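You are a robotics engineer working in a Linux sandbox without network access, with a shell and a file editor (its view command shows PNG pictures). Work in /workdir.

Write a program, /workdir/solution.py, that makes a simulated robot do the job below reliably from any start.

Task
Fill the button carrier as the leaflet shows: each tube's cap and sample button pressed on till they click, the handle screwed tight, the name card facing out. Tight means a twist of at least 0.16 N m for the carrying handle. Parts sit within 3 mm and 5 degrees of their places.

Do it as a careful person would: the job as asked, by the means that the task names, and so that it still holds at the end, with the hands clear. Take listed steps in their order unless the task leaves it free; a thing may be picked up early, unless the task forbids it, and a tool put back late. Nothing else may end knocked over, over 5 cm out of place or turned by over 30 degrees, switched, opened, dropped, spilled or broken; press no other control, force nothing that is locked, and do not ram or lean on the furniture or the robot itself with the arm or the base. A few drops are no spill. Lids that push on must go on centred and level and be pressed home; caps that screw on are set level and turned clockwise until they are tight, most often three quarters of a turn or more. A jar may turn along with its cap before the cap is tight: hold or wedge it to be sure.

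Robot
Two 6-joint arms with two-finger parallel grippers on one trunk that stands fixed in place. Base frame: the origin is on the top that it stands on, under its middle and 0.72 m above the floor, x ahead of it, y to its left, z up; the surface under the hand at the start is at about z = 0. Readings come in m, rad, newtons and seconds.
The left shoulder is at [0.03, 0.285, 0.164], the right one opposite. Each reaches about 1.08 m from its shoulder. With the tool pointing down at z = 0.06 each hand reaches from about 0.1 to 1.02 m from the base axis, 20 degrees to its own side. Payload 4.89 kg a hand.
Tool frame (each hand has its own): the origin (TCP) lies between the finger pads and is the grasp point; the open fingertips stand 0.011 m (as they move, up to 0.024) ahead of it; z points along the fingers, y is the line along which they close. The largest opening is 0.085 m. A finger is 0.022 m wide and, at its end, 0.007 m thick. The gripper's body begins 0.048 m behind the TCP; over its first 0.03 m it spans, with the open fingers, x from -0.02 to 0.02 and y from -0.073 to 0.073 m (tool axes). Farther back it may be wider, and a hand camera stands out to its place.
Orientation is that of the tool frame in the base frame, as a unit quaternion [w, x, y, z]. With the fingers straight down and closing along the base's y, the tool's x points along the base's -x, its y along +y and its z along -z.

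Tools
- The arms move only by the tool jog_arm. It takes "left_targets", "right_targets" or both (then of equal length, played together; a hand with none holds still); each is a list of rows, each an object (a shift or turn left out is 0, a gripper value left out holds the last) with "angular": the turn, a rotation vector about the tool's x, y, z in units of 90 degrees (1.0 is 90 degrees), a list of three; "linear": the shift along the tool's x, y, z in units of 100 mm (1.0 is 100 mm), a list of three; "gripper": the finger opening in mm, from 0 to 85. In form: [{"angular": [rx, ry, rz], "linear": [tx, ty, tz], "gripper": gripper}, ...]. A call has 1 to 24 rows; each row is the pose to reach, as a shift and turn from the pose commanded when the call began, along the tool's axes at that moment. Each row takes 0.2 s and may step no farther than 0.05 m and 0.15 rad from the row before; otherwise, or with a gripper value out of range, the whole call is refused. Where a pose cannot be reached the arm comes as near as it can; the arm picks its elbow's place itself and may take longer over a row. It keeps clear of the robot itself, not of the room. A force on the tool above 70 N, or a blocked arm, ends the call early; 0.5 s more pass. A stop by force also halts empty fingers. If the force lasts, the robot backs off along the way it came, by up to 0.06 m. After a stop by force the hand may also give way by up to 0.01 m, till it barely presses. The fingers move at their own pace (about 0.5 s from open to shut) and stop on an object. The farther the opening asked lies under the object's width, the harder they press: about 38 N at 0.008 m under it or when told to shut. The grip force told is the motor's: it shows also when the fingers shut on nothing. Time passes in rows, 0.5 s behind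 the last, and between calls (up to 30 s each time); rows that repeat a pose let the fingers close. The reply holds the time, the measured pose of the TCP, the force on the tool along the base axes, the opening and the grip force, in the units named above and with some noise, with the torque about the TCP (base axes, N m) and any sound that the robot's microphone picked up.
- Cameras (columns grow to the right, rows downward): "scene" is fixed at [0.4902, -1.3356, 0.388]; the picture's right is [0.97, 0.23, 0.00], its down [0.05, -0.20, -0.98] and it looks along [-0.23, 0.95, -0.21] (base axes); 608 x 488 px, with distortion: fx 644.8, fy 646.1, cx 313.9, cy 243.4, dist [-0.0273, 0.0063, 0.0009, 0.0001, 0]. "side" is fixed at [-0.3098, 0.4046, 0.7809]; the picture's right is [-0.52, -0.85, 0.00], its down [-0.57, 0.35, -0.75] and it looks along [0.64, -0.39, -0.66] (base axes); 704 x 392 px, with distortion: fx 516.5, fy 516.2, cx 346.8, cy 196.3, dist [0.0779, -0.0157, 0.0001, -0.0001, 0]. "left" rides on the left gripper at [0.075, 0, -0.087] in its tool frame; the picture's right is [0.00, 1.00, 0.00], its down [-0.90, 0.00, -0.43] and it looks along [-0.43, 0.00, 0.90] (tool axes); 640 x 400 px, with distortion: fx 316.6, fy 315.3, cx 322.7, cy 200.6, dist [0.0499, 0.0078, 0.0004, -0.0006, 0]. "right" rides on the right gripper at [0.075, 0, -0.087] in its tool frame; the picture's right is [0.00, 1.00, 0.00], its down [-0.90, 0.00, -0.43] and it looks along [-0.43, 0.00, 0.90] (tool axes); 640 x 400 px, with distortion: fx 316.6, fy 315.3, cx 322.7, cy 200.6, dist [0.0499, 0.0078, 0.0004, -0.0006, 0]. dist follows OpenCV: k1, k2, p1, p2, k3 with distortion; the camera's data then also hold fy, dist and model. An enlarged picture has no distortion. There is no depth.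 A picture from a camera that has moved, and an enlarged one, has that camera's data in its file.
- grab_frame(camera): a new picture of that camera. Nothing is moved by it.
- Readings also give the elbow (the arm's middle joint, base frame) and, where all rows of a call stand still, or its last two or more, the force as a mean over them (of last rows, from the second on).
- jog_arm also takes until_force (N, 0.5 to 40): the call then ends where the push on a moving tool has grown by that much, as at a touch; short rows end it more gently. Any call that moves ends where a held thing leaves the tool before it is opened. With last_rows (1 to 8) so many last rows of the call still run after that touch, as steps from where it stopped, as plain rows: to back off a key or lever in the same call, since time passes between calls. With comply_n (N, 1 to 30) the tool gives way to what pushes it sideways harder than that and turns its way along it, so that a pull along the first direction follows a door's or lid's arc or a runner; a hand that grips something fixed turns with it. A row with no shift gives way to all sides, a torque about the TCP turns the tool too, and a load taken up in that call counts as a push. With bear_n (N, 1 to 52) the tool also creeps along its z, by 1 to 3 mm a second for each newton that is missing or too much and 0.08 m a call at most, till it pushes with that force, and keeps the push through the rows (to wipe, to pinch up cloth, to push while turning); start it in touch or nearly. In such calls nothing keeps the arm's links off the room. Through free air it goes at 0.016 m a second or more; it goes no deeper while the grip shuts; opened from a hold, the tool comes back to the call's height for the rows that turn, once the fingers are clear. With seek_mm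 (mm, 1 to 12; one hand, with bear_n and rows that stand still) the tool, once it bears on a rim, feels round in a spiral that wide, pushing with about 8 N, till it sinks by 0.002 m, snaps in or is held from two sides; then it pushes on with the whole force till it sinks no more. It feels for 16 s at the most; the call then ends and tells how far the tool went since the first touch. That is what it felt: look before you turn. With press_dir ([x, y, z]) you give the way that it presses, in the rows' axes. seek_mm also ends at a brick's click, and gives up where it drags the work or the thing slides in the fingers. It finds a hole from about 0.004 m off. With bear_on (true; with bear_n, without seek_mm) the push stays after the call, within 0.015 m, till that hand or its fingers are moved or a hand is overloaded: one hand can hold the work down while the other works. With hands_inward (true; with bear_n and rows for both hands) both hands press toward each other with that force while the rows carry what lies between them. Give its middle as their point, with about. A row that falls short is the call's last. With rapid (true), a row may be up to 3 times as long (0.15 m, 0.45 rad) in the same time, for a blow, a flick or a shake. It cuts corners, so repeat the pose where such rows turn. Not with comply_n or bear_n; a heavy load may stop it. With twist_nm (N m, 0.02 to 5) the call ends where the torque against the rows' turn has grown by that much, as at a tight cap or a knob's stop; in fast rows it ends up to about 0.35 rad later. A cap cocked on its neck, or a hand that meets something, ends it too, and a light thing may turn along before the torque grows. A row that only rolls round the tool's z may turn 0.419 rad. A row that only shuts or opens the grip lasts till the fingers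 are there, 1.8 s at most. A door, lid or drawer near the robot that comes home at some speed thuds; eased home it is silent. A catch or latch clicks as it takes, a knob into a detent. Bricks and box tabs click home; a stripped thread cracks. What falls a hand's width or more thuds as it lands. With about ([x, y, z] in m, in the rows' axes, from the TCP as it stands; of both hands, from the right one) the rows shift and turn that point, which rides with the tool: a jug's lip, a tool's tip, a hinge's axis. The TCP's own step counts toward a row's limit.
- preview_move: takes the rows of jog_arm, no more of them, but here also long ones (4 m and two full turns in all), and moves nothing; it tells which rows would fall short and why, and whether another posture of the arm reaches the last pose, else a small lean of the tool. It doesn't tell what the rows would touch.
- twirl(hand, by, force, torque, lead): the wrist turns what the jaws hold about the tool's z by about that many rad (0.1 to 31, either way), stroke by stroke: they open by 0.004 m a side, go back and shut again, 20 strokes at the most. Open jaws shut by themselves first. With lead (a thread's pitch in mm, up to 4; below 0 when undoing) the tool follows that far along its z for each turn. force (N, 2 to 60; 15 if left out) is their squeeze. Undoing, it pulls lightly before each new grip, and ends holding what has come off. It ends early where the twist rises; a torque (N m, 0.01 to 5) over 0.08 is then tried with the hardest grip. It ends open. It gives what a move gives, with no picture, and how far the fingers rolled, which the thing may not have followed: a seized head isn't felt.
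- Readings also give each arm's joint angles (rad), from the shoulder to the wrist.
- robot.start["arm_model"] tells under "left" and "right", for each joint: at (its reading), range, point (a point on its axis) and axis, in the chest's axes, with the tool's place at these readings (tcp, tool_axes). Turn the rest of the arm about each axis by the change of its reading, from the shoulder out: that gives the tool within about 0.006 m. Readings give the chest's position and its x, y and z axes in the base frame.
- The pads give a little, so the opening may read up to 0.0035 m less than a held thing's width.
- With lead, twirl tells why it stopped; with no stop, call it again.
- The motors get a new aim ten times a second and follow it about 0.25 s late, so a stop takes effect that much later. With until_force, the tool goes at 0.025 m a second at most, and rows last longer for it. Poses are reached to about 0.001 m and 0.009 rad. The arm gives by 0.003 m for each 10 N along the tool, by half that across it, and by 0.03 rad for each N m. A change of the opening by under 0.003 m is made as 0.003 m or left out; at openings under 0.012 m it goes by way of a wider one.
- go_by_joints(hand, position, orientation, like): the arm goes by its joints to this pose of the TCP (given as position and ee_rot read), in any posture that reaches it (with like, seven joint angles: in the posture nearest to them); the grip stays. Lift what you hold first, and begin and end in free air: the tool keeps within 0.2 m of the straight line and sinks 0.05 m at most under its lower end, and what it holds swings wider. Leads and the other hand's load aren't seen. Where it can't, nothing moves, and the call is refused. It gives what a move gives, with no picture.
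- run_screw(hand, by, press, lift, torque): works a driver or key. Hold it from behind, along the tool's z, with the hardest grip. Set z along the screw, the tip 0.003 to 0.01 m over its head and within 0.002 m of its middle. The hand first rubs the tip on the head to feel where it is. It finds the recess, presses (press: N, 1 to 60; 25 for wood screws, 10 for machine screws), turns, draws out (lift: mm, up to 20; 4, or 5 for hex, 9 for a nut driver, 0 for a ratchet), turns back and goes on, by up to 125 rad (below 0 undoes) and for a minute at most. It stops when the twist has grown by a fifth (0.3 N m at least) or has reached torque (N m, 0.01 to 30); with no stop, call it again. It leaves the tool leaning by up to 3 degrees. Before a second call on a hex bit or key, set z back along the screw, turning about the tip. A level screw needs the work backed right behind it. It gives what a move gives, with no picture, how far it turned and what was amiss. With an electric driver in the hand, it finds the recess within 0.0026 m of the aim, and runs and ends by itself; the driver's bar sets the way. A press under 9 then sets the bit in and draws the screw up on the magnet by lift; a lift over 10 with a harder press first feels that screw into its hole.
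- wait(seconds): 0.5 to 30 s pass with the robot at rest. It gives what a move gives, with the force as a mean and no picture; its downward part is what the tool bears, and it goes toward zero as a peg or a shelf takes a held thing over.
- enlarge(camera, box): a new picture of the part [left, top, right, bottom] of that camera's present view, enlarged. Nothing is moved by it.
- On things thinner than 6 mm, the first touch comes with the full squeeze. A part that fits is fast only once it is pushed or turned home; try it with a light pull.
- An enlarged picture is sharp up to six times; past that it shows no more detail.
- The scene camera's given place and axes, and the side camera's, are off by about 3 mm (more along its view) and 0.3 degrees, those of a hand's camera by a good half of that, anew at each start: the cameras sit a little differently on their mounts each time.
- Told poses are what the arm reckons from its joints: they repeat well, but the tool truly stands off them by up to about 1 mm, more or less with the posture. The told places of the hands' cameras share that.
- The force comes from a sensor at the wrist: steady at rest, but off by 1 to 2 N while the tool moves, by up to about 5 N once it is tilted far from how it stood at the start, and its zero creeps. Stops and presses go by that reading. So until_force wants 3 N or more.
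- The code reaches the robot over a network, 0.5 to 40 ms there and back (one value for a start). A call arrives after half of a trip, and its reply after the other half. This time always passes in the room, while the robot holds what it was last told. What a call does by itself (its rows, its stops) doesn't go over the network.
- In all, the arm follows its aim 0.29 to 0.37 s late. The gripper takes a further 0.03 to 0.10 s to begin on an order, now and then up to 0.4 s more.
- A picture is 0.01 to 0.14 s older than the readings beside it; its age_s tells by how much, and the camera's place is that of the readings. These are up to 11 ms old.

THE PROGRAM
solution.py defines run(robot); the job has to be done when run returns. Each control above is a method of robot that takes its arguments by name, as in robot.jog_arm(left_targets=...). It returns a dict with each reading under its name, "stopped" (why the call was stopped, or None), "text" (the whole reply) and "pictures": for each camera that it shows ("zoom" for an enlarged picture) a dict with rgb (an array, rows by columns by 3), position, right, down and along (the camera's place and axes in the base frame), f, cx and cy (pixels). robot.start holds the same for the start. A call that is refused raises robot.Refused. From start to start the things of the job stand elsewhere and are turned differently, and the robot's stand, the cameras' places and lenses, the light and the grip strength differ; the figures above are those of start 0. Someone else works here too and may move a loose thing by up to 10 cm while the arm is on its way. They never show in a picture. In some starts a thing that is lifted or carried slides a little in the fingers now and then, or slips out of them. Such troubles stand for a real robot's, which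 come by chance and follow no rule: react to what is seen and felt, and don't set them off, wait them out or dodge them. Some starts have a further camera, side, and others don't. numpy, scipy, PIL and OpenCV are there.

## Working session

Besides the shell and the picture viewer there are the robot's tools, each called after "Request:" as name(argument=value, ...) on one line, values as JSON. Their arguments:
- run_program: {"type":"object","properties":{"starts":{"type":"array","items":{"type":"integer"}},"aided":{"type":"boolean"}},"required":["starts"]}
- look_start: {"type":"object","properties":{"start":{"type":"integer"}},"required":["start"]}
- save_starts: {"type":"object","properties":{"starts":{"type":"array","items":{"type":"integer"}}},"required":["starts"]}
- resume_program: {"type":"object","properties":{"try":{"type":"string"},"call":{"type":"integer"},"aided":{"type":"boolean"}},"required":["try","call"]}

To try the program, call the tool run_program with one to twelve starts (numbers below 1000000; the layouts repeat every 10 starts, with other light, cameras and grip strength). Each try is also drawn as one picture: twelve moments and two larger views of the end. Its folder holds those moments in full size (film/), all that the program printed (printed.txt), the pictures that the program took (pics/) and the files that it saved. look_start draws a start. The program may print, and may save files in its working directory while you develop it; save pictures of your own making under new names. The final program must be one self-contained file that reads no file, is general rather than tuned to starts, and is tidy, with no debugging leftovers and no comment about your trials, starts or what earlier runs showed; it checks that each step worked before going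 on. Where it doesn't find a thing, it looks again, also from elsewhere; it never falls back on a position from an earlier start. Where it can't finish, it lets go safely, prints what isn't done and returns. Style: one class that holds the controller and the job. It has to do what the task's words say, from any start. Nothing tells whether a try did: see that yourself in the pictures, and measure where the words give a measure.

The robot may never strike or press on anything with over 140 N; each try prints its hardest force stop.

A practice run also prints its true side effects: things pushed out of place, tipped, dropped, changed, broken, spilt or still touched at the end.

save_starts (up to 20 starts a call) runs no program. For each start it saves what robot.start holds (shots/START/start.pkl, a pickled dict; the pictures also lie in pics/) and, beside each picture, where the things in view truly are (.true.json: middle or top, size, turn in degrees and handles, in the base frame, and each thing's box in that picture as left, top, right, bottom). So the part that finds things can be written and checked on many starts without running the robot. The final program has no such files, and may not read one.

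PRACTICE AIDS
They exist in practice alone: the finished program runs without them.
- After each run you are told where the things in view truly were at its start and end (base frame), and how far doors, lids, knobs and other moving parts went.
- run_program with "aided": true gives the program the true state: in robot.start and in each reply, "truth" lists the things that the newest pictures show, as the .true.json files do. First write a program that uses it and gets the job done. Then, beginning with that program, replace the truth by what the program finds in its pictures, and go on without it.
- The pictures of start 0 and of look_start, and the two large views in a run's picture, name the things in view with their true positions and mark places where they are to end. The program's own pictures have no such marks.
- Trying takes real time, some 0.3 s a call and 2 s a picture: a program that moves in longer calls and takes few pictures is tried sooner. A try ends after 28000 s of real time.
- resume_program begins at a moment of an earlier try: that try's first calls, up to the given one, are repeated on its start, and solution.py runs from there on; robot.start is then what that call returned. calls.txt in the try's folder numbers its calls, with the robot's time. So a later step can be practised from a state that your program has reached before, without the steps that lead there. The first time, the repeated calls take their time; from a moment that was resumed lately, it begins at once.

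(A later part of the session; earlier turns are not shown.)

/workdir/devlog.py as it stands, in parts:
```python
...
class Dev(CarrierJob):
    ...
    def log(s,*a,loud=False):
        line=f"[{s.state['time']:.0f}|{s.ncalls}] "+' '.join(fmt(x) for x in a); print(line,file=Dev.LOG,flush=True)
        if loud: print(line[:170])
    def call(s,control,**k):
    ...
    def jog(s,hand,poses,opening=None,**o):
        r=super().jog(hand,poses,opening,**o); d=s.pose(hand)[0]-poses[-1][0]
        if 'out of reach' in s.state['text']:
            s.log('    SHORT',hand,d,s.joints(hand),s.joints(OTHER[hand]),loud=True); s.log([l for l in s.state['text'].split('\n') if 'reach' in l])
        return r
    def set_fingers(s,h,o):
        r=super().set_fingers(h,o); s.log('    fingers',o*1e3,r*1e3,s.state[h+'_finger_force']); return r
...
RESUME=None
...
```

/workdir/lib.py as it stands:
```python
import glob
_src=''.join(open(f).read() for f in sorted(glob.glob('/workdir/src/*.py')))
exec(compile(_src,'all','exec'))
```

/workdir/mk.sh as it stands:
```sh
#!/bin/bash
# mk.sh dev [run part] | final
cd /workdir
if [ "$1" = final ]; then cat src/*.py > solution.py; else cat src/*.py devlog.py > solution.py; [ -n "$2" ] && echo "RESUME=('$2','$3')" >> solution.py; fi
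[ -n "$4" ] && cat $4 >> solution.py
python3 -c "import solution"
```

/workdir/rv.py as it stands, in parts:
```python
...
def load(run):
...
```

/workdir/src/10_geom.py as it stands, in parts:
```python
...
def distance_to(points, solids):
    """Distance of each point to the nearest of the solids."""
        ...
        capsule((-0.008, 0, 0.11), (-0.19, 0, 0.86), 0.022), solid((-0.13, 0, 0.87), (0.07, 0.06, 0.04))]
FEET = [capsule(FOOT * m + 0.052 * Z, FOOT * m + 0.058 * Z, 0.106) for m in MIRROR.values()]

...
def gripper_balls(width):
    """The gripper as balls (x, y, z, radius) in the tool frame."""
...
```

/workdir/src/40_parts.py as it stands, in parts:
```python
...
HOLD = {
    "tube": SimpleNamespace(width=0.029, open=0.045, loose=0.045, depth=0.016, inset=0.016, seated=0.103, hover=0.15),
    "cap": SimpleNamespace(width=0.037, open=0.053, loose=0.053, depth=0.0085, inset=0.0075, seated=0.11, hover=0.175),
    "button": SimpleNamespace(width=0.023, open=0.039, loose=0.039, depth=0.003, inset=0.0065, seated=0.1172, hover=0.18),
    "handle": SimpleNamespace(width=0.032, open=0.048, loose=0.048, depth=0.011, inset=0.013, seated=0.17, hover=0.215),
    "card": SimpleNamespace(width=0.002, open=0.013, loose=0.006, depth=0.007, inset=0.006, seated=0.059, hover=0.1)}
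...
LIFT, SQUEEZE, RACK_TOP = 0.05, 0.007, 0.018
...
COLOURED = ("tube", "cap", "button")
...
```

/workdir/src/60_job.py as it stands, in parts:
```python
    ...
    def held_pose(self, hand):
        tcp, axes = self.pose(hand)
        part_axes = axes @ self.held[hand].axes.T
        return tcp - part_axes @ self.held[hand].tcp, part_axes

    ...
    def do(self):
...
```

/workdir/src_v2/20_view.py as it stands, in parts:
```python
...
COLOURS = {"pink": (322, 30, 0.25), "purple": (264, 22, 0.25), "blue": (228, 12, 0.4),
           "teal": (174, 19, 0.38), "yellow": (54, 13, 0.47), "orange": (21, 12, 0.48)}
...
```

```bash
cd /workdir; grep -l "bound.pkl" *.py; python3 - <<'E'
import pickle
b=pickle.load(open('bound.pkl','rb')); print(type(b),len(b)); print(b[0] if isinstance(b,list) else list(b)[:5])
E
cat $(grep -l "bound.pkl" t*.py | tail -1) | head -40
```

```text
t18.py
t20.py
<class 'list'> 165
{'hand': 'left', 'qo': array([ 1.599, -0.047,  0.545,  0.497,  1.571,  0.   ]), 'poses': [(array([ 0.06962553, -0.20764791,  0.04448579]), array([[ 0.36852868,  0.85344784, -0.36852868],
       [ 0.60347876, -0.52117826, -0.60347876],
       [-0.70710678,  0.        , -0.70710678]])), (array([ 0.06897164, -0.27064452,  0.04448579]), array([[ 0.36852868,  0.85344784, -0.36852868],
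       [ 0.60347876, -0.52117826, -0.60347876],
       [-0.70710678,  0.        , -0.70710678]])), (array([ 0.06895607, -0.27214444,  0.04448579]), array([[ 0.36852868,  0.85344784, -0.36852868],
       [ 0.60347876, -0.52117826, -0.60347876],
       [-0.70710678,  0.        , -0.70710678]])), (array([ 0.0689405 , -0.27364436,  0.04448579]), array([[ 0.36852868,  0.85344784, -0.36852868],
       [ 0.60347876, -0.52117826, -0.60347876],
       [-0.70710678,  0.        , -0.70710678]])), (array([ 0.06892493, -0.27514427,  0.04448579]), array([[ 0.36852868,  0.85344784, -0.36852868],
       [ 0.60347876, -0.52117826, -0.60347876],
       [-0.70710678,  0.        , -0.70710678]])), (array([ 0.06890936, -0.27664419,  0.04448579]), array([[ 0.36852868,  0.85344784, -0.36852868],
       [ 0.60347876, -0.52117826, -0.60347876],
       [-0.70710678,  0.        , -0.70710678]])), (array([ 0.06889379, -0.27814411,  0.04448579]), array([[ 0.36852868,  0.85344784, -0.36852868],
       [ 0.60347876, -0.52117826, -0.60347876],
       [-0.70710678,  0.        , -0.70710678]])), (array([ 0.06887822, -0.27964403,  0.04448579]), array([[ 0.36852868,  0.85344784, -0.36852868],
       [ 0.60347876, -0.52117826, -0.60347876],
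       [-0.70710678,  0.        , -0.70710678]])), (array([ 0.06886265, -0.28114395,  0.04448579]), array([[ 0.36852868,  0.85344784, -0.36852868],
       [ 0.60347876, -0.52117826, -0.60347876],
       [-0.70710678,  0.        , -0.70710678]])), (array([ 0.06884709, -0.28264387,  0.04448579]), array([[ 0.36852868,  0.85344784, -0.36852868],
       [ 0.60347876, -0.52117826, -0.60347876],
       [-0.70710678,  0.        , -0.70710678]])), (array([ 0.06883152, -0.28414379,  0.04448579]), array([[ 0.36852868,  0.85344784, -0.36852868],
       [ 0.60347876, -0.52117826, -0.60347876],
       [-0.70710678,  0.        , -0.70710678]])), (array([ 0.06881595, -0.28564371,  0.04448579]), array([[ 0.36852868,  0.85344784, -0.36852868],
       [ 0.60347876, -0.52117826, -0.60347876],
       [-0.70710678,  0.        , -0.70710678]])), (array([ 0.06880038, -0.28714363,  0.04448579]), array([[ 0.36852868,  0.85344784, -0.36852868],
       [ 0.60347876, -0.52117826, -0.60347876],
       [-0.70710678,  0.        , -0.70710678]])), (array([ 0.06878481, -0.28864355,  0.04448579]), array([[ 0.36852868,  0.85344784, -0.36852868],
       [ 0.60347876, -0.52117826, -0.60347876],
       [-0.70710678,  0.        , -0.70710678]])), (array([ 0.06876924, -0.29014347,  0.04448579]), array([[ 0.36852868,  0.85344784, -0.36852868],
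       [ 0.60347876, -0.52117826, -0.60347876],
       [-0.70710678,  0.        , -0.70710678]])), (array([ 0.06875367, -0.29164339,  0.04448579]), array([[ 0.36852868,  0.85344784, -0.36852868],
       [ 0.60347876, -0.52117826, -0.60347876],
       [-0.70710678,  0.        , -0.70710678]])), (array([ 0.0687381 , -0.29314331,  0.04448579]), array([[ 0.36852868,  0.85344784, -0.36852868],
       [ 0.60347876, -0.52117826, -0.60347876],
       [-0.70710678,  0.        , -0.70710678]])), (array([ 0.06872253, -0.29464322,  0.04448579]), array([[ 0.36852868,  0.85344784, -0.36852868],
       [ 0.60347876, -0.52117826, -0.60347876],
       [-0.70710678,  0.        , -0.70710678]])), (array([ 0.06870697, -0.29614314,  0.04448579]), array([[ 0.36852868,  0.85344784, -0.36852868],
       [ 0.60347876, -0.52117826, -0.60347876],
       [-0.70710678,  0.        , -0.70710678]])), (array([ 0.0686914 , -0.29764306,  0.04448579]), array([[ 0.36852868,  0.85344784, -0.36852868],
       [ 0.60347876, -0.52117826, -0.60347876],
       [-0.70710678,  0.        , -0.70710678]])), (array([ 0.06867583, -0.29914298,  0.04448579]), array([[ 0.36852868,  0.85344784, -0.36852868],
       [ 0.60347876, -0.52117826, -0.60347876],
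       [-0.70710678,  0.        , -0.70710678]])), (array([ 0.06866026, -0.3006429 ,  0.04448579]), array([[ 0.36852868,  0.85344784, -0.36852868],
       [ 0.60347876, -0.52117826, -0.60347876],
       [-0.70710678,  0.        , -0.70710678]])), (array([ 0.06864469, -0.30214282,  0.04448579]), array([[ 0.36852868,  0.85344784, -0.36852868],
       [ 0.60347876, -0.52117826, -0.60347876],
       [-0.70710678,  0.        , -0.70710678]]))], 'text': "left hand would fall short: row 19, 20, 21, 22, 23 (row 19: the arm would meet the robot's body; short by 0.004 m and 0.0 rad; no clear posture reaches the last pose from here)", 'w': np.float64(0.053), 'z': np.float64(0.03), 'tilt': np.int64(-45), 'a': 1.560416864259944, 'p': array([ 0.06874848, -0.29214336,  0.04448579]), 'ax': array([[ 0.36852868,  0.85344784, -0.36852868],
       [ 0.60347876, -0.52117826, -0.60347876],
       [-0.70710678,  0.        , -0.70710678]]), 'sh': 0.004}
from lib import *
import pickle
np.set_printoptions(precision=4,suppress=True,linewidth=170)
B=pickle.load(open('bound.pkl','rb'))
PP=[(e['p']+gripper_balls(e['w'])[:,:3]@e['ax'].T,gripper_balls(e['w'])) for e in B]
mk=lambda x:solid((0.06,-0.42,x[0]),(0,0,abs(x[1])),0,x[2])
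f=lambda x:np.array([(distance_to(P,[mk(x)])-b[:,3]).min() for P,b in PP]); s=least_squares(f,[0.05,0.01,0.1],x_scale=0.01); print(s.x,np.percentile(s.fun,[0,10,50,90,100])*1e3)
K=np.array([b[(distance_to(P,[mk(s.x)])-b[:,3]).argmin()] for P,b in PP]); tip=np.array([tip_of(e['w']) for e in B]); key=np.round((tip-K[:,2])*1e3/4)*4
for k in np.unique(key):
    m=key==k; print(k,m.sum(),np.percentile(s.fun[m],[0,25,50,75,100])*1e3,K[m][0])
m=key<8
for e,r,(P,b) in list(zip(np.array(B)[m],s.fun[m],[p for p,k in zip(PP,m) if k]))[::3]:
    k=(distance_to(P,[mk(s.x)])-b[:,3]).argmin(); print(e['w'],e['z'],e['tilt'],round(e['a'],2),round(r*1e3,1),((P[k]-FOOT)*1e3).round(), (unit(FOOT+0.05*Z-P[k])@e['ax']).round(2))
```

```bash
cd /workdir; cat > t44.py <<'E'
from lib import *
np.set_printoptions(precision=1,suppress=True,linewidth=170)
B=pickle.load(open('bound.pkl','rb'))
for drop in (0,1):
    r=[]
    for e in B:
        b=gripper_balls(e['w']); b=b[b[:,3]>0.0021] if drop else b
        r.append((distance_to(e['p']+b[:,:3]@e['ax'].T,FEET)-b[:,3]).min())
    r=np.array(r)*1e3; print(drop,np.percentile(r,[0,10,25,50,75,90,100]))
    for t in sorted({int(e['tilt']) for e in B}): print('  ',t,np.percentile(r[[e['tilt']==t for e in B]],[0,25,50,75,100]))
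E
python3 t44.py
```

```text
Traceback (most recent call last):
  File "/workdir/t44.py", line 3, in <module>
    B=pickle.load(open('bound.pkl','rb'))
      ^^^^^^
NameError: name 'pickle' is not defined. Did you forget to import 'pickle'?
```

```bash
cd /workdir; sed -i '1a import pickle' t44.py; python3 t44.py
```

```text
0 [-15.  -10.7  -8.   -4.4  -1.8  -0.2   1.6]
   -45 [-15.  -11.2  -7.8  -2.9   0.1]
   -36 [-11.4  -7.8  -6.6  -1.4   1.6]
   -24 [-12.6  -7.4  -4.9  -2.2   0.8]
   -12 [-13.1 -10.   -6.9  -2.1   1. ]
   24 [-10.8  -3.6  -2.6  -0.6   0.5]
   36 [-14.5  -6.9  -3.5  -1.8   0.5]
1 [-14.4 -10.4  -7.7  -3.7  -0.8   0.4   2.4]
   -45 [-14.4 -10.4  -6.8  -2.2   0.9]
   -36 [-11.4  -7.5  -6.5   0.    2. ]
   -24 [-11.7  -7.4  -3.7  -1.6   1.1]
   -12 [-13.1 -10.   -6.7  -1.5   2.4]
   24 [-10.8  -3.6  -2.6  -0.3   0.8]
   36 [-13.4  -6.1  -2.1  -0.6   1. ]
```

```bash
cd /workdir; sed -i 's/FOOT \* m + 0.058 \* Z, 0.106)/FOOT * m + 0.058 * Z, 0.104)/' src/10_geom.py; grep -n "^FEET" src/10_geom.py
cat > x_drop.py <<'E'

# ---- practice drops: the fingers are opened on purpose part way along a carry
KINDS=globals().get('KINDS',{'tube':2,'cap':2,'handle':1})
class Drop(Dev):
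    drops=None
    def follow(s,hand,poses,opening=None,**o):
        if __import__('sys')._getframe(1).f_code.co_name=='pick' and s.held[hand]:
            p=s.held[hand].part
            if s.drops is None:
                R=np.random.default_rng(int(abs(s.carrier[0])*1e7)); s.drops={}
                for k,n in KINDS.items():
                    for c in (R.permutation(list(COLOURS))[:n] if k in COLOURED else [None]*n):
                        s.drops[f"{c or ''} {k}".strip()]=R.uniform(0.25,0.95)
                s.log('DROPS',s.drops,loud=True)
            if p.name in s.drops:
                k=int(s.drops.pop(p.name)*len(poses))
                if not super().follow(hand,poses[:k]): return False
                s.log('  PRACTICE DROP',p,s.held_pose(hand)[0],loud=True)
                s.jog(hand,poses[k:k+2] or poses[-1:],HOLD[p.kind].width+0.012)
                s.call('wait',seconds=0.5)
                s.set_fingers(hand,max(HOLD[p.kind].width-SQUEEZE,0)); return False
        return super().follow(hand,poses,opening,**o)
def run(robot):
    j=Drop(robot)
    if RESUME:
        vars(j).update(pickle.load(open(glob.glob(f'/workdir/runs/{RESUME[0]}*/**/ck_{RESUME[1]}_*.pkl',recursive=True)[0],'rb')))
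    try: j.do(); j.log('END',[p.name for p in j.parts.values() if not p.done],loud=True)
    except Exception: import traceback; traceback.print_exc(file=__import__('sys').stdout)
    finally: pickle.dump(j.saved,open('views.pkl','wb'))
E
./mk.sh dev "" "" x_drop.py
```

```text
72:FEET = [capsule(FOOT * m + 0.052 * Z, FOOT * m + 0.058 * Z, 0.104) for m in MIRROR.values()]
```

Request:
run_program(starts=[30,31], aided=true)

```text
start 30: the program ran to its end; ended at 2983 s after 1459 calls; force stops 0; side effects: none; picture: runs/029_start30/film.png
truly, at the start (base frame, m): pink button tube middle [0.281, 0.287, 0.053], turned -105.0 degrees; yellow button tube middle [0.33, 0.203, 0.053], turned -105.0 degrees; teal button tube middle [0.263, 0.221, 0.053], turned -105.0 degrees; blue button tube middle [0.366, 0.334, 0.053], turned -105.0 degrees; purple button tube middle [0.299, 0.353, 0.053], turned -105.0 degrees; orange button tube middle [0.348, 0.269, 0.053], turned -105.0 degrees; name card middle [0.099, 0.274, 0.033], turned -98.0 degrees; pink cap middle [0.224, -0.29, 0.01], turned 165.0 degrees; pink sample button middle [0.302, -0.297, 0.018], turned -177.0 degrees; yellow cap middle [0.168, -0.373, 0.01], turned -160.0 degrees; yellow sample button middle [0.307, -0.396, 0.018], turned -177.0 degrees; teal cap middle [0.232, -0.169, 0.01], turned -173.0 degrees; teal sample button middle [0.299, -0.247, 0.018], turned -177.0 degrees; blue cap middle [0.092, -0.276, 0.01], turned 170.0 degrees; blue sample button middle [0.31, -0.446, 0.018], turned -177.0 degrees; purple cap middle [0.238, -0.352, 0.01], turned -180.0 degrees
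truly, at the end (base frame, m): pink button tube middle [0.267, 0.043, 0.056], turned -130.0 degrees; yellow button tube middle [0.29, -0.021, 0.056], turned -116.0 degrees; teal button tube middle [0.312, -0.086, 0.056], turned -128.0 degrees; blue button tube middle [0.105, 0.07, 0.015], turned -17.0 degrees; purple button tube middle [0.208, -0.046, 0.057], turned -172.0 degrees; orange button tube middle [0.232, -0.087, 0.063], turned 66.0 degrees; name card middle [0.172, -0.062, 0.034], turned -71.0 degrees; pink cap middle [0.267, 0.043, 0.101], turned -164.0 degrees; pink sample button middle [0.267, 0.043, 0.111], turned -162.0 degrees; yellow cap middle [0.14, -0.053, 0.01], turned 140.0 degrees; yellow sample button middle [0.307, -0.396, 0.018], turned -177.0 degrees; teal cap middle [0.312, -0.086, 0.101], turned -159.0 degrees; teal sample button middle [0.312, -0.086, 0.111], turned -162.0 degrees; blue cap middle [0.19, -0.24, 0.01], turned 135.0 degrees; blue sample button middle [0.31, -0.446, 0.018], turned -177.0 degrees; purple cap middle [0.219, -0.329, 0.01], turned 161.0 degrees
345|1178]     MOVED purple cap (209.0 -48.0 164.0) (219.0 -329.0 10.0) 0
[2361|1185]   seat None None [0.219 1.541]
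[2361|1187]   seat None None [0.2286 1.464]
[2365|1190]   seat None None [0.1714 1.733]
[2367|1193]   seat None None [0.2476 1.612]
Trying again: the orange cap doesn't get to its place
[2377|1199]   search orange cap (99.8 -179.6 19.1) True
[2404|1209]   located (100.8 -179.3 20.5) [0.733 3]
[2404|1209]   found (100.8 -179.3 20.5) tilt 4 no truth
[2404|1209]   plan left True cost 0.2015 tilt 0 (0.0 0.0 6.9) 0.2
[2410|1211]   spot (1.0 0.3 0.0) [1.045 0.3805] no truth
[2425|1218]   seat None None [0.2762 1.992]
[2425|1220]   seat None None [0.3143 1.943]
[2425|1222]   seat None None [0.2857 1.941]
[2425|1224]   seat None None [0.3143 1.857]
Trying again: the orange cap doesn't get to its place
[2436|1230]   search orange cap (130.6 -150.2 22.1) True
[2466|1241]   located (130.1 -149.4 20.2) [0.6695 3]
[2498|1253]   located (129.2 -150.4 20.7) [0.5924 4]
[2522|1262]   located (237.3 -84.1 56.7) [0.4412 4]
[2551|1273]   located (171.4 -55.6 100.6) [0.2126 4]
[2595|1290]   located (236.6 -85.3 83.3) [0.338 4]
Left out: the orange cap is not to be seen
[2758|1361]   PRACTICE DROP handle (249.2 -34.5 205.7)
Trying again: the handle is not in the fingers
[2765|1366]   search handle (248.7 -34.4 214.4) True
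[2789|1375]   located (257.3 -28.0 -10.2) [0.5863 3]
[2845|1401]   located (348.4 21.0 95.9) [0.3814 4]
[2880|1414]   located (200.7 20.2 74.0) [0.5703 4]
[2914|1427]   located (311.2 -351.2 2.1) [0.2882 4]
Left out: the handle is not to be seen
[2914|1427]   search card (99.0 271.5 58.0) False
[2922|1430]   found (99.0 273.0 58.0) tilt 0 [truth-exp (-0.0 1.0 0.0) tilt 0 yaw -99]
[2927|1432]   card (1.2 0.6 0.0) -1 0 0.9839 [truth-exp (-1.2 0.4 0.0) tilt 0 yaw -99]
[2954|1443]     MOVED blue button tube (109.0 92.0 14.0) (105.0 70.0 15.0) 90
[2958|1445]   lower 11.21 (-0.1 -0.0 11.2) (300.0 600.0 -500.0) True
[2962|1448]   lower 12.1 (0.1 0.1 12.1) (100.0 200.0 200.0) True
[2965|1451]   lower 12.25 (0.1 0.4 12.3) (-600.0 0.0 -100.0) True
[2978|1458]     MOVED orange button tube (228.0 -91.0 64.0) (232.0 -87.0 63.0) 40
[2978|1458]   card (0.9 1.1 0.0) -1 0.1812 0.9839 [truth-exp (0.3 -0.7 0.0) tilt 0 yaw -71]
Not done: purple cap, blue cap, yellow cap, orange cap, purple button, blue button, yellow button, orange button, handle
[2983|1459] END [purple cap blue cap yellow cap orange cap purple button blue button yellow button orange button handle]

start 31: the program ran to its end; ended at 2467 s after 1083 calls; force stops 0; side effects: none; picture: runs/029_start31/film.png
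truly, at the start (base frame, m): pink button tube middle [0.266, 0.218, 0.053], turned -81.0 degrees; yellow button tube middle [0.346, 0.162, 0.053], turned -81.0 degrees; teal button tube middle [0.277, 0.15, 0.053], turned -81.0 degrees; blue button tube middle [0.324, 0.296, 0.053], turned -81.0 degrees; purple button tube middle [0.255, 0.285, 0.053], turned -81.0 degrees; orange button tube middle [0.335, 0.229, 0.053], turned -81.0 degrees; name card middle [0.04, 0.277, 0.033], turned -75.0 degrees; pink cap middle [0.216, -0.307, 0.01], turned 176.0 degrees; pink sample button middle [0.3, -0.306, 0.018], turned 176.0 degrees; yellow cap middle [0.075, -0.297, 0.01], turned -160.0 degrees; yellow sample button middle [0.293, -0.406, 0.018], turned 176.0 degrees; teal cap middle [0.219, -0.229, 0.01], turned -179.0 degrees; teal sample button middle [0.303, -0.256, 0.018], turned 176.0 degrees; blue cap middle [0.08, -0.195, 0.01], turned 154.0 degrees; blue sample button middle [0.29, -0.456, 0.018], turned 176.0 degrees; purple cap middle [0.21, -0.413, 0.01], turned 153.0 degrees
truly, at the end (base frame, m): pink button tube middle [0.39, -0.033, 0.048], turned -171.0 degrees; yellow button tube middle [0.252, -0.025, 0.056], turned -81.0 degrees; teal button tube middle [0.031, -0.083, 0.015], turned -47.0 degrees; blue button tube middle [0.168, 0.042, 0.056], turned -81.0 degrees; purple button tube middle [0.168, -0.025, 0.056], turned -95.0 degrees; orange button tube middle [0.168, -0.093, 0.056], turned -89.0 degrees; name card middle [0.127, -0.026, 0.034], turned -90.0 degrees; pink cap middle [0.216, -0.307, 0.01], turned 176.0 degrees; pink sample button middle [0.3, -0.306, 0.018], turned 176.0 degrees; yellow cap middle [0.252, -0.025, 0.101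], turned -100.0 degrees; yellow sample button middle [0.252, -0.025, 0.111], turned -169.0 degrees; teal cap middle [0.19, -0.21, 0.01], turned -140.0 degrees; teal sample button middle [0.303, -0.256, 0.018], turned 176.0 degrees; blue cap middle [0.168, 0.042, 0.101], turned 169.0 degrees; blue sample button middle [0.168, 0.042, 0.111], turned -109.0 degrees; purple cap middle [0.168, -0.025, 0.101], turned 154.0 degrees
1.9 -191.9 19.0) tilt 0 [truth-exp (0.1 0.9 0.3) tilt 0 yaw 154]
Trying again: something is in the way of the fingers at the blue cap
[1457|727]   search blue cap (72.2 -190.4 19.0) False
[1461|729]   found (71.5 -192.1 19.0) tilt 0 [truth-exp (-0.5 2.1 0.3) tilt 0 yaw 154]
Trying again: something is in the way of the fingers at the blue cap
[1471|735]   search blue cap (71.2 -191.3 19.0) False
[1476|737]   found (71.3 -192.0 19.0) tilt 0 [truth-exp (-0.3 2.0 0.3) tilt 0 yaw 154]
Trying again: something is in the way of the fingers at the blue cap
[1487|743]   search blue cap (71.3 -190.0 19.0) False
[1492|745]   found (71.3 -192.6 19.0) tilt 0 [truth-exp (-0.3 2.6 0.3) tilt 0 yaw 154]
[1524|757]     MOVED teal button tube (111.0 -184.0 14.0) (136.0 -194.0 15.0) 90
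[1575|781]     MOVED teal button tube (136.0 -194.0 15.0) (76.0 -152.0 14.0) 90
Trying again: something is in the way of the fingers at the orange cap
[1624|807]   search orange cap (56.0 -120.0 19.0) False
[1631|810]   found (53.7 -120.3 19.0) tilt 0 no truth
[1649|819]     MOVED teal button tube (77.0 -152.0 15.0) (118.0 -178.0 15.0) 90
[1764|871]     MOVED teal button tube (118.0 -178.0 15.0) (31.0 -83.0 15.0) 90
[1764|872]   hold 0.0227 21.9 moved (1.8 -0.0 -1.2) 1.749 [truth-exp (1.5 1.2 0.2) tilt 1 yaw -110]
[1897|939]   PRACTICE DROP handle (73.3 165.6 192.8)
Trying again: the handle is not in the fingers
[1904|944]   search handle (108.9 160.9 193.7) True
[1921|952]   located (105.8 180.2 146.1) [0.2697 3]
[1950|964]   located (243.4 199.5 36.2) [0.5263 4]
[2014|974]   located (-202.3 311.7 31.9) [0.1719 3]
[2047|985]   located (244.2 199.9 35.5) [0.4807 4]
[2047|985]   located None [0 1]
[2105|996]   located (188.5 -121.1 33.1) [0.545 4]
[2139|1009]   located (231.1 183.1 30.4) [0.5155 4]
[2169|1019]   located (198.9 -60.7 103.6) [0.4902 4]
[2201|1033]   located (244.1 196.4 34.3) [0.4895 4]
[2310|1042]   located (-210.7 32.8 19.2) [0.2026 4]
[2332|1051]   located (173.3 -115.9 32.0) [0.5567 4]
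Left out: the handle is not to be seen
[2359|1059]   search card (40.5 277.5 58.0) False
[2404|1063]   found (39.0 277.5 58.0) tilt 0 [truth-exp (1.0 -0.5 0.0) tilt 0 yaw -75]
[2408|1065]   card (1.0 0.5 0.0) -1 0 0.871 [truth-exp (0.0 -1.0 0.0) tilt 0 yaw -75]
[2448|1082]   card (0.1 -0.1 0.0) -1 0.1291 1 [truth-exp (1.4 -0.4 0.0) tilt 0 yaw -90]
Not done: pink tube, pink cap, teal cap, pink button, teal button, handle
[2467|1083] END [pink tube pink cap teal cap pink button teal button handle]
```

```bash
cd /workdir; ls runs/029_start30 | head; grep -v "fingers [0-9]" runs/029_start30/log.txt | grep -v "^\[[0-9|]*\]    [a-z]* \(tube\|cap\|button\) (" | cut -c1-170 | head -120
```

```text
calls.txt
ck_blue_cap_622.pkl
ck_blue_tube_59.pkl
ck_card_1427.pkl
ck_handle_1349.pkl
ck_orange_cap_1176.pkl
ck_orange_tube_355.pkl
ck_pink_button_1303.pkl
ck_pink_cap_473.pkl
ck_pink_tube_13.pkl
[17|9]   carrier (210.4 -25.3 -0.3)
[23|13] survey [pink yellow teal blue purple orange] 0.592 (-1.5 -1.1 -1.1) (0.2 -0.1 4.4)
[23|13]    handle (80.7 162.2 148.0) None
[23|13]    card (99.0 271.5 58.0) 2.5
[23|13] FIT pink tube
[23|13]   plan left True cost 0.5363 tilt 0 (0.0 0.0 -8.3) 0.2
[28|16]   spot (0.2 1.0 0.0) [0.8286 3.115] [truth-exp (-0.4 -0.1 0.5) tilt 0 yaw -105]
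[34|20] DROPS {'orange tube': 0.4260982286508085, 'blue tube': 0.3948507052803507, 'yellow cap': 0.46246232307263874, 'pink cap': 0.683985759724142, 'handle': 0.888439544
[44|23]   seat (252.8 42.3 103.0) (0.3 -0.4 0.0) [0.6813 3.22]
[44|24]   hold 0.0288 30.5 moved (-0.5 -0.3 -0.5) 1.971 [truth-exp (-0.7 0.2 -0.4) tilt 0 yaw -150]
[49|26]   lower 0.7047 (0.1 -0.7 0.7) (0.00 -0.40 1.00) True
[52|29]   seated (-0.2 -0.3 0.0) [0.819 3.683] [truth-exp (-0.6 0.0 0.5) tilt 0 yaw -150]
[52|29] FIT yellow tube
[52|29]   plan left True cost 0.3487 tilt 0 (0.0 0.0 -8.3) 0.2
[55|31]   spot (0.4 0.7 0.0) [0.8667 2.964] [truth-exp (-1.4 0.1 0.5) tilt 0 yaw -105]
[72|38]   seat (252.5 -25.6 103.0) (-0.3 0.1 0.0) [0.614 3.328]
[72|39]   hold 0.0288 30.8 moved (0.0 -0.0 -0.5) 1.993 [truth-exp (-0.4 0.7 -0.1) tilt 0 yaw -135]
[78|41]   lower 0.3 (0.2 -0.4 0.3) (0.20 0.20 0.90) True
[81|44]   seated (-0.1 -0.6 0.0) [0.8476 3.631] [truth-exp (-0.4 0.2 0.5) tilt 0 yaw -135]
[81|44] FIT teal tube
[81|44]   plan left True cost 0.5699 tilt 0 (0.0 0.0 -8.3) 0.2
[84|46]   spot (0.4 0.6 0.0) [0.819 3.234] [truth-exp (-0.8 -0.3 0.5) tilt 0 yaw -105]
[103|53]   seat (252.2 -93.5 103.0) (-0.4 0.1 0.0) [0.4152 3.128]
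[103|54]   hold 0.0288 31.2 moved (0.0 -0.3 -0.0) 2.342 [truth-exp (-0.6 0.8 -0.6) tilt 0 yaw -150]
[108|56]   lower 0.1011 (-0.3 -0.3 0.1) (0.10 0.10 0.90) True
[112|59]   seated (0.3 0.1 0.0) [0.8476 3.18] [truth-exp (-0.5 1.4 0.5) tilt 0 yaw -149]
[112|59] FIT blue tube
[112|59]   plan left True cost 0.5439 tilt 0 (0.0 0.0 -8.3) 0.2
[118|62]   spot (1.7 -0.2 -0.0) [0.9048 3.543] [truth-exp (-1.1 -0.2 0.5) tilt 0 yaw -105]
[131|67]   PRACTICE DROP blue tube (437.6 240.0 103.4)
[138|72]   TROUBLE the blue tube is not in the fingers
[138|72]   search blue tube (421.4 199.9 106.0) True
[159|81]   located (386.8 182.6 34.7) [0.5944 3]
[189|93]   located (379.5 162.6 15.6) [1.056 4]
[189|93]   found (379.5 162.6 15.6) tilt 90 [truth-exp (0.1 -0.1 -0.6) tilt 90 yaw -33]
[189|93]   plan left False cost 1.865 tilt -60 (-16.0 0.0 -45.7) 9.2
[203|95]   spot (0.3 0.5 0.0) [1.269 0.5307] [truth-exp (-0.2 -0.6 -0.6) tilt 90 yaw -33]
[222|104]   lower -0.5725 (0.3 0.3 -0.6) (-0.30 2.70 3.30) True
[225|106]   search blue tube (460.3 120.3 94.4) True
[251|116]   located (442.8 104.4 -10.5) [0.471 3]
[288|129]   located (379.9 96.1 10.7) [0.9192 4]
[288|129]   found (379.9 96.1 10.7) tilt 102 [truth-exp (-2.1 1.7 -5.9) tilt 90 yaw -81]
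[288|129]   plan left False cost 1.315 tilt -72 (-16.1 -0.0 -17.2) 12
[305|131]   spot (-3.2 0.3 0.0) [1.072 0.5118] [truth-exp (1.1 1.4 -5.9) tilt 90 yaw -81]
[325|139]   lower 1.652 (0.2 -0.8 1.7) (-0.30 3.00 4.30) True
[328|141]   search blue tube (430.2 59.2 96.7) True
[355|151]   located (418.7 29.8 115.5) [0.2145 3]
[384|163]   located (389.2 75.3 14.4) [1.078 4]
[384|163]   found (389.2 75.3 14.4) tilt 94 [truth-exp (1.2 -0.2 -2.4) tilt 90 yaw -89]
[384|163]   plan left True cost 1.937 tilt 46 (12.7 0.0 -3.7) 1.1
[391|165]   spot (-0.7 0.5 0.0) [1.119 0.445] [truth-exp (1.9 -0.7 -2.4) tilt 90 yaw -89]
[417|175]   seat None None [0.1813 1.399]
[421|178]   carrier (210.6 -25.8 2.4)
[424|180]   seat None None [0.1842 1.404]
[424|181]   carrier (0.19 -0.02 3.18)
[427|183]     MOVED teal button tube (252.0 -92.0 56.0) (255.0 -95.0 57.0) 6
[427|183]   seat (247.1 -90.9 103.0) (9.5 -0.7 0.0) [0.1608 1.642]
[429|185]     MOVED yellow button tube (252.0 -26.0 56.0) (257.0 -27.0 56.0) 0
[429|185]     MOVED teal button tube (255.0 -95.0 57.0) (265.0 -96.0 57.0) 7
[429|185]   seat (253.8 -95.3 103.0) (6.6 -4.4 0.0) [0.2105 1.522]
[429|186]   hold 0.0288 31.4 moved (-0.3 -0.0 -2.5) 2.577 [truth-exp (-4.5 -1.2 1.9) tilt 8 yaw 85]
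[433|188]   lower 22.9 (0.6 -1.4 22.9) (-3.70 1.10 2.00) True
[437|191]   lower 22.81 (0.3 -0.0 22.8) (-1.10 -0.10 2.20) True
[440|194]   lower 22.83 (-0.2 -0.1 22.8) (-0.70 0.00 3.00) True
[444|197]   lower 22.93 (-0.0 -0.4 22.9) (-0.70 0.60 2.10) True
[448|200]   lower 22.67 (-1.5 0.1 22.7) (-3.80 0.10 2.50) True
[452|203]   lower 23.05 (0.8 -0.6 23.1) (-0.30 0.50 2.00) True
[455|206]   lower 23.03 (-1.5 -0.0 23.0) (-3.30 -0.40 2.20) True
[459|209]   lower 22.96 (0.6 -0.3 23.0) (-0.10 0.30 2.30) True
[463|212]   lower 22.79 (-1.4 -0.5 22.8) (-3.00 -0.20 3.00) True
[465|214]   TROUBLE the blue tube doesn't go in
[472|217]   lower 1.105 (0.0 -0.2 1.1) (0.40 0.70 2.90) True
[475|219]   search blue tube (400.0 29.8 96.1) True
[480|221]     MOVED pink button tube (253.0 41.0 56.0) (258.0 38.0 56.0) 0
[480|221]     MOVED yellow button tube (257.0 -27.0 56.0) (280.0 -26.0 56.0) 0
[480|221]     MOVED teal button tube (265.0 -96.0 57.0) (303.0 -90.0 56.0) 0
[499|228]   located (384.1 21.8 80.7) [0.6857 3]
[534|240]   located (378.0 24.4 80.1) [0.6578 4]
[564|252]   located (378.9 21.0 81.2) [0.6973 4]
[604|269]   located (384.9 19.1 93.4) [0.7821 4]
[604|269]   found (384.9 19.1 93.4) tilt 6 [truth-exp (-0.8 -0.9 1.8) tilt 0 yaw 100]
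[604|269]   plan left True cost 0.1728 tilt 0 (0.0 0.0 -8.3) 0.2
[608|271]   spot (0.8 1.5 0.0) [1.253 0.511] [truth-exp (-1.6 -2.4 1.8) tilt 0 yaw 100]
[620|278]   seat None None [0.1901 1.16]
[620|279]   carrier (239.9 -39.7 336.2)
[623|281]   seat (177.9 11.0 103.0) (0.1 0.4 0.0) [0.5029 2.76]
[623|282]   hold 0.0288 31 moved (0.0 0.0 0.0) 1.4 [truth-exp (-2.6 -1.1 1.3) tilt 6 yaw 79]
[627|284]   lower 19.86 (0.1 -0.1 19.9) (-0.20 -0.10 0.90) True
[631|287]   lower 20.16 (0.2 0.2 20.2) (300.0 -300.0 700.0) True
[634|290]   lower 19.66 (-0.4 -0.5 19.7) (0.10 0.00 0.90) True
[638|293]   lower 19.46 (0.3 0.5 19.5) (0.00 0.20 0.90) True
[642|296]   lower 20.06 (-0.1 -0.7 20.1) (0.40 0.20 1.10) True
[646|299]   lower 19.56 (0.1 0.1 19.6) (0.20 0.30 0.90) True
[649|302]   lower 19.56 (0.4 -0.2 19.6) (0.60 0.40 0.90) True
[653|305]   lower 19.36 (-0.1 -0.1 19.4) (0.10 0.50 0.90) True
[657|308]   lower 19.76 (0.8 -0.9 19.8) (-100.0 0.0 600.0) True
[659|310]   TROUBLE the blue tube doesn't go in
[667|313]   lower -0.8408 (0.1 0.4 -0.8) (-0.20 0.00 0.80) True
[670|315]   search blue tube (400.1 60.4 94.2) True
[696|325]   located (399.9 49.7 85.8) [0.7228 3]
[696|325]   found (399.9 49.7 85.8) tilt 15 [truth-exp (3.9 -4.3 8.1) tilt 0 yaw 109]
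[696|325]   plan left True cost 0.3395 tilt 0 (0.0 0.0 -8.3) 0.2
[702|327]   spot (-1.0 1.5 0.0) [0.881 0.498] [truth-exp (4.9 -5.8 8.1) tilt 0 yaw 109]
[717|334]   seat (178.5 9.7 103.0) (0.6 -1.3 0.0) [0.4912 2.071]
[717|335]   hold 0.0288 30.5 moved (0.3 -0.6 12.0) 1.617 [truth-exp (0.8 -5.4 9.2) tilt 15 yaw 85]
[722|337]   lower 0.86 (0.4 -0.4 0.9) (0.20 0.30 0.90) True
[725|339] FIT purple tube
[725|339]   plan left True cost 0.7706 tilt 0 (0.0 0.0 -8.3) 0.2
[730|341]     MOVED blue button tube (179.0 5.0 111.0) (126.0 96.0 15.0) 90
[730|341]   spot (0.4 1.0 0.0) [0.8952 3.582] [truth-exp (-0.6 0.3 0.5) tilt 0 yaw -105]
[751|349]     MOVED blue button tube (126.0 96.0 15.0) (109.0 92.0 14.0) 90
[751|349]   seat (200.9 -54.3 103.0) (0.1 0.2 0.0) [0.383 2.109]
[751|350]   hold 0.0288 31.2 moved (0.5 -0.3 -1.0) 1.973 [truth-exp (-0.9 1.2 -0.1) tilt 0 yaw 180]
[757|352]   lower 0.806 (0.3 -0.5 0.8) (-0.10 0.30 1.00) True
[760|355]   seated (-0.1 -0.4 0.0) [0.8762 3.271] [truth-exp (0.2 0.7 0.5) tilt 0 yaw -180]
[760|355] FIT orange tube
[760|355]   plan left True cost 0.608 tilt 0 (0.0 0.0 -8.3) 0.2
[772|359]   spot (0.9 0.1 -0.0) [0.9048 2.989] [truth-exp (-1.3 0.8 0.5) tilt 0 yaw -105]
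[786|364]   PRACTICE DROP orange tube (428.5 122.7 103.4)
[792|369]   TROUBLE the orange tube is not in the fingers
```

```bash
cd /workdir; cat > lg.sh <<'E'
#!/bin/bash
# condensed log: lg.sh RUN_START
grep -v "fingers [0-9]\|heard.*snap\|twirl" /workdir/runs/$1*/log.txt | awk '/FIT/{if(t)printf "%s",b; b=""; t=0} /TROUBLE|MOVED|STOP|SHORT|None None|search [^c]|search cap/{t=1} {b=b $0 "\n"} END{if(t)printf "%s",b}' | sed 's/truth-exp //; s/ yaw [-0-9]*//; s/  */ /g' | cut -c1-130 | awk '/ lower /{n++; if(n>2) next} !/ lower /{n=0} {print}'
E
chmod +x lg.sh; ./lg.sh 029_start30 | awk '/FIT orange tube/{p=1} p' | head -130
```

```text
[760|355] FIT orange tube
[760|355] plan left True cost 0.608 tilt 0 (0.0 0.0 -8.3) 0.2
[772|359] spot (0.9 0.1 -0.0) [0.9048 2.989] [(-1.3 0.8 0.5) tilt 0]
[786|364] PRACTICE DROP orange tube (428.5 122.7 103.4)
[792|369] TROUBLE the orange tube is not in the fingers
[792|369] search orange tube (411.4 72.7 104.3) True
[815|378] located (399.7 51.5 12.0) [0.9698 3]
[815|378] found (399.7 51.5 12.0) tilt 97 [(-1.6 -1.1 -2.4) tilt 90]
[815|378] plan left True cost 2.839 tilt 55 (14.5 0.0 -5.9) 1.4
[828|382] spot (1.3 0.0 0.0) [1.052 0.618] [(-2.8 -1.1 -2.4) tilt 90]
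[851|390] seat (223.1 -118.9 103.0) (-0.2 -0.4 0.0) [0.3626 1.927]
[851|391] hold 0.0288 30.7 moved (-1.6 -0.3 -1.4) 2.09 [(1.4 3.0 2.0) tilt 7]
[856|393] lower 19.42 (0.0 0.2 19.4) (0.70 -1.30 0.10) True
[859|396] lower 19.3 (0.2 -0.6 19.3) (0.80 -1.60 0.00) True
[888|419] TROUBLE the orange tube doesn't go in
[896|422] lower -1.319 (-0.8 -0.2 -1.3) (0.70 -0.90 0.20) True
[899|424] search orange tube (399.2 29.8 93.7) True
[926|434] located (397.5 39.5 81.2) [0.6356 3]
[964|448] located (400.4 37.9 77.5) [0.6341 4]
[992|459] located (402.1 34.7 87.2) [0.7052 4]
[992|459] found (402.1 34.7 87.2) tilt 14 [(2.8 -5.0 6.8) tilt 0]
[992|459] plan left True cost 0.2322 tilt 0 (0.0 0.0 -8.3) 0.2
[998|461] spot (-0.5 1.3 0.0) [0.9198 0.4608] [(3.3 -6.2 6.8) tilt 0]
[1014|468] seat (223.2 -118.3 103.0) (0.1 0.6 0.0) [0.3099 2.217]
[1014|469] hold 0.0288 31.4 moved (0.2 -0.7 13.0) 1.449 [(1.5 -5.5 7.6) tilt 15]
[1018|471] lower 1.496 (0.6 -0.7 1.5) (100.0 200.0 700.0) True
[1022|473] FIT pink cap
[1022|473] plan left True cost 0.4644 tilt 0 (0.0 0.0 6.9) 0.2
[1025|476] MOVED purple button tube (201.0 -54.0 56.0) (201.0 -51.0 56.0) 4
[1025|476] MOVED orange button tube (225.0 -124.0 109.0) (218.0 -97.0 65.0) 33
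[1025|476] spot (0.7 -1.6 0.0) [0.9216 4.126] [(0.0 0.9 0.3) tilt 0]
[1043|482] PRACTICE DROP pink cap (170.9 -32.0 139.9)
[1044|483] heard thud
[1050|487] TROUBLE the pink cap is not in the fingers
[1050|487] search pink cap (204.8 -5.0 139.7) True
[1071|496] located (208.9 2.3 100.6) [0.2194 3]
[1098|508] located (170.6 -29.6 50.9) [0.9436 4]
[1098|508] found (170.6 -29.6 50.9) tilt 0 [(-0.6 0.6 -1.6) tilt 0]
[1098|508] plan left True cost 0.6144 tilt 0 (0.0 0.0 6.9) 0.2
[1104|510] spot (-0.3 0.3 0.0) [1.25 0.3946] [(-0.3 0.4 -1.6) tilt 0]
[1119|517] seat (258.3 37.4 110.0) (1.0 -0.5 0.0) [0.6857 2.997]
[1119|518] hold 0.0368 38.6 moved (-0.0 -0.3 1.0) 3.206 [(0.1 0.2 -2.2) tilt 0]
[1124|520] lower 2.619 (0.9 -0.4 2.6) (-0.30 0.50 1.20) True
[1128|524] seated (1.1 -0.8 1.0) [0.8824 4.405] [(-0.5 1.0 0.3) tilt 0]
[1138|530] FIT yellow cap
[1138|530] plan left True cost 1.912 tilt -24 (-6.3 0.0 8.8) 1.4
[1147|534] spot (0.0 -0.5 0.0) [0.9706 5.039] [(1.3 0.4 0.3) tilt 0]
[1161|539] PRACTICE DROP yellow cap (143.6 -147.3 51.6)
[1168|544] TROUBLE the yellow cap is not in the fingers
[1168|544] search yellow cap (135.3 -133.2 60.9) True
[1196|554] located (149.4 -147.1 19.6) [0.5998 3]
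[1233|568] located (148.6 -147.3 20.5) [0.5733 4]
[1276|588] located (148.8 -146.9 20.7) [0.5231 4]
[1344|622] FIT blue cap
[1344|622] plan left True cost 0.9005 tilt 0 (0.0 0.0 6.9) 0.4
[1353|626] spot (0.9 1.1 0.0) [0.8922 4.803] [(1.2 0.4 0.3) tilt 0]
[1374|635] MOVED yellow cap (149.0 -147.0 10.0) (155.0 -118.0 10.0) 0
[1374|635] seat None None [0.3333 2.187]
[1374|636] carrier (240.0 -39.9 335.1)
[1374|637] seat None None [0.3714 1.94]
[1374|638] carrier (240.1 -39.9 335.0)
[1374|639] seat None None [0.3714 1.968]
[1374|640] carrier (240.1 -40.0 334.9)
[1374|641] seat None None [0.3524 1.972]
[1374|642] carrier (240.0 -39.9 335.1)
[1374|642] TROUBLE the blue cap doesn't get to its place
[1383|645] lower 0.1995 (0.2 -0.2 0.2) (0.50 0.30 1.20) True
[1386|647] search blue cap (190.2 -240.2 19.2) True
[1411|657] located (190.3 -239.3 21.0) [1.002 3]
[1411|657] found (190.3 -239.3 21.0) tilt 0 [(0.7 0.3 -1.7) tilt 0]
[1411|657] plan left True cost 0.3422 tilt 0 (0.0 0.0 6.9) 0.3
[1414|659] spot (0.3 0.0 0.0) [1.236 0.3896] [(0.4 0.3 -1.7) tilt 0]
[1433|666] MOVED pink button tube (258.0 38.0 56.0) (267.0 43.0 56.0) 0
[1433|666] MOVED yellow button tube (280.0 -26.0 56.0) (290.0 -21.0 56.0) 0
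[1433|666] MOVED teal button tube (303.0 -90.0 56.0) (312.0 -86.0 56.0) 0
[1433|666] MOVED purple button tube (201.0 -51.0 56.0) (210.0 -45.0 56.0) 5
[1433|666] MOVED orange button tube (218.0 -96.0 65.0) (227.0 -91.0 64.0) 34
[1433|666] MOVED pink cap (258.0 38.0 101.0) (267.0 43.0 101.0) 0
[1433|666] MOVED yellow cap (155.0 -118.0 10.0) (140.0 -76.0 10.0) 0
[1433|666] MOVED teal cap (303.0 -90.0 101.0) (312.0 -86.0 101.0) 0
[1433|666] seat None None [0.3048 3.517]
[1438|669] carrier (249.0 -34.1 337.7)
[1440|671] seat None None [0.2476 1.989]
[1440|672] carrier (0.24 -0.04 3.36)
[1443|674] seat (300.8 -99.7 110.0) (1.7 -2.2 0.0) [0.4857 1.77]
[1443|675] hold 0.0368 31.1 moved (-0.8 0.0 1.0) 2.659 [(-0.2 0.2 -2.7) tilt 2]
[1446|676] lower 20.33 (-0.1 -0.5 20.3) (-0.50 0.40 1.30) True
[1450|679] lower 20.12 (0.3 0.0 20.1) (0.00 0.00 0.90) True
[1478|702] TROUBLE the blue cap doesn't go in
[1484|705] lower 1.218 (0.2 -0.3 1.2) (0.20 0.70 0.90) True
[1487|707] search blue cap (190.2 -240.3 20.2) True
[1516|718] located (190.2 -240.7 21.4) [1.047 3]
[1516|718] found (190.2 -240.7 21.4) tilt 0 [(-0.2 0.7 -2.1) tilt 0]
[1516|718] plan left True cost 0.2311 tilt 0 (0.0 0.0 6.9) 0.2
[1520|720] spot (-0.3 0.5 0.0) [1.218 0.4017] [(0.1 0.2 -2.1) tilt 0]
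[1537|727] seat None None [0.219 1.715]
[1537|728] carrier (249.4 -35.4 332.5)
[1540|730] seat None None [0.2571 1.898]
[1540|731] carrier (249.3 -35.3 334.3)
[1540|732] seat None None [0.3048 1.842]
[1540|733] carrier (249.4 -35.3 334.3)
[1540|734] seat None None [0.2381 1.838]
[1540|735] carrier (249.4 -35.3 334.4)
[1540|735] TROUBLE the blue cap doesn't get to its place
[1548|738] lower 2.22 (0.1 -0.5 2.2) (0.10 0.20 0.90) True
[1551|740] search blue cap (190.1 -240.5 21.2) True
[1576|750] located (189.6 -240.7 21.3) [1.075 3]
[1576|750] found (189.6 -240.7 21.3) tilt 0 [(0.4 -0.3 -2.0) tilt 0]
[1576|750] plan left True cost 0.3505 tilt 0 (0.0 0.0 6.9) 0.2
[1580|752] spot (0.3 0.8 0.0) [1.195 0.4038] [(0.1 -1.0 -2.0) tilt 0]
[1599|760] MOVED yellow cap (140.0 -76.0 10.0) (139.0 -58.0 10.0) 0
[1599|760] seat None None [0.2762 1.796]
[1599|761] carrier (249.2 -35.2 333.5)
[1599|762] seat None None [0.2667 1.698]
[1599|763] carrier (249.2 -35.3 333.8)
[1599|764] seat None None [0.2762 1.708]
[1599|765] carrier (249.2 -35.2 333.6)
[1599|766] seat None None [0.2286 1.732]
[1599|767] carrier (249.2 -35.3 333.8)
[1599|767] TROUBLE the blue cap doesn't get to its place
[1608|770] lower 2.325 (-0.3 -0.5 2.3) (-0.10 0.30 1.30) True
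[1611|772] search blue cap (189.7 -240.5 21.3) True
[1636|782] located (189.4 -240.9 21.2) [1.116 3]
[1636|782] found (189.4 -240.9 21.2) tilt 0 [(-0.4 -0.1 -1.9) tilt 0]
[1636|782] plan left True cost 0.3498 tilt 0 (0.0 0.0 6.9) 0.2
[1640|784] spot (0.0 0.3 0.0) [1.221 0.3966] [(-0.4 -0.4 -1.9) tilt 0]
[1658|791] seat None None [0.3143 2.036]
[1658|792] carrier (249.1 -35.0 333.2)
[1658|793] seat None None [0.3238 1.983]
[1658|794] carrier (249.2 -35.0 333.3)
```

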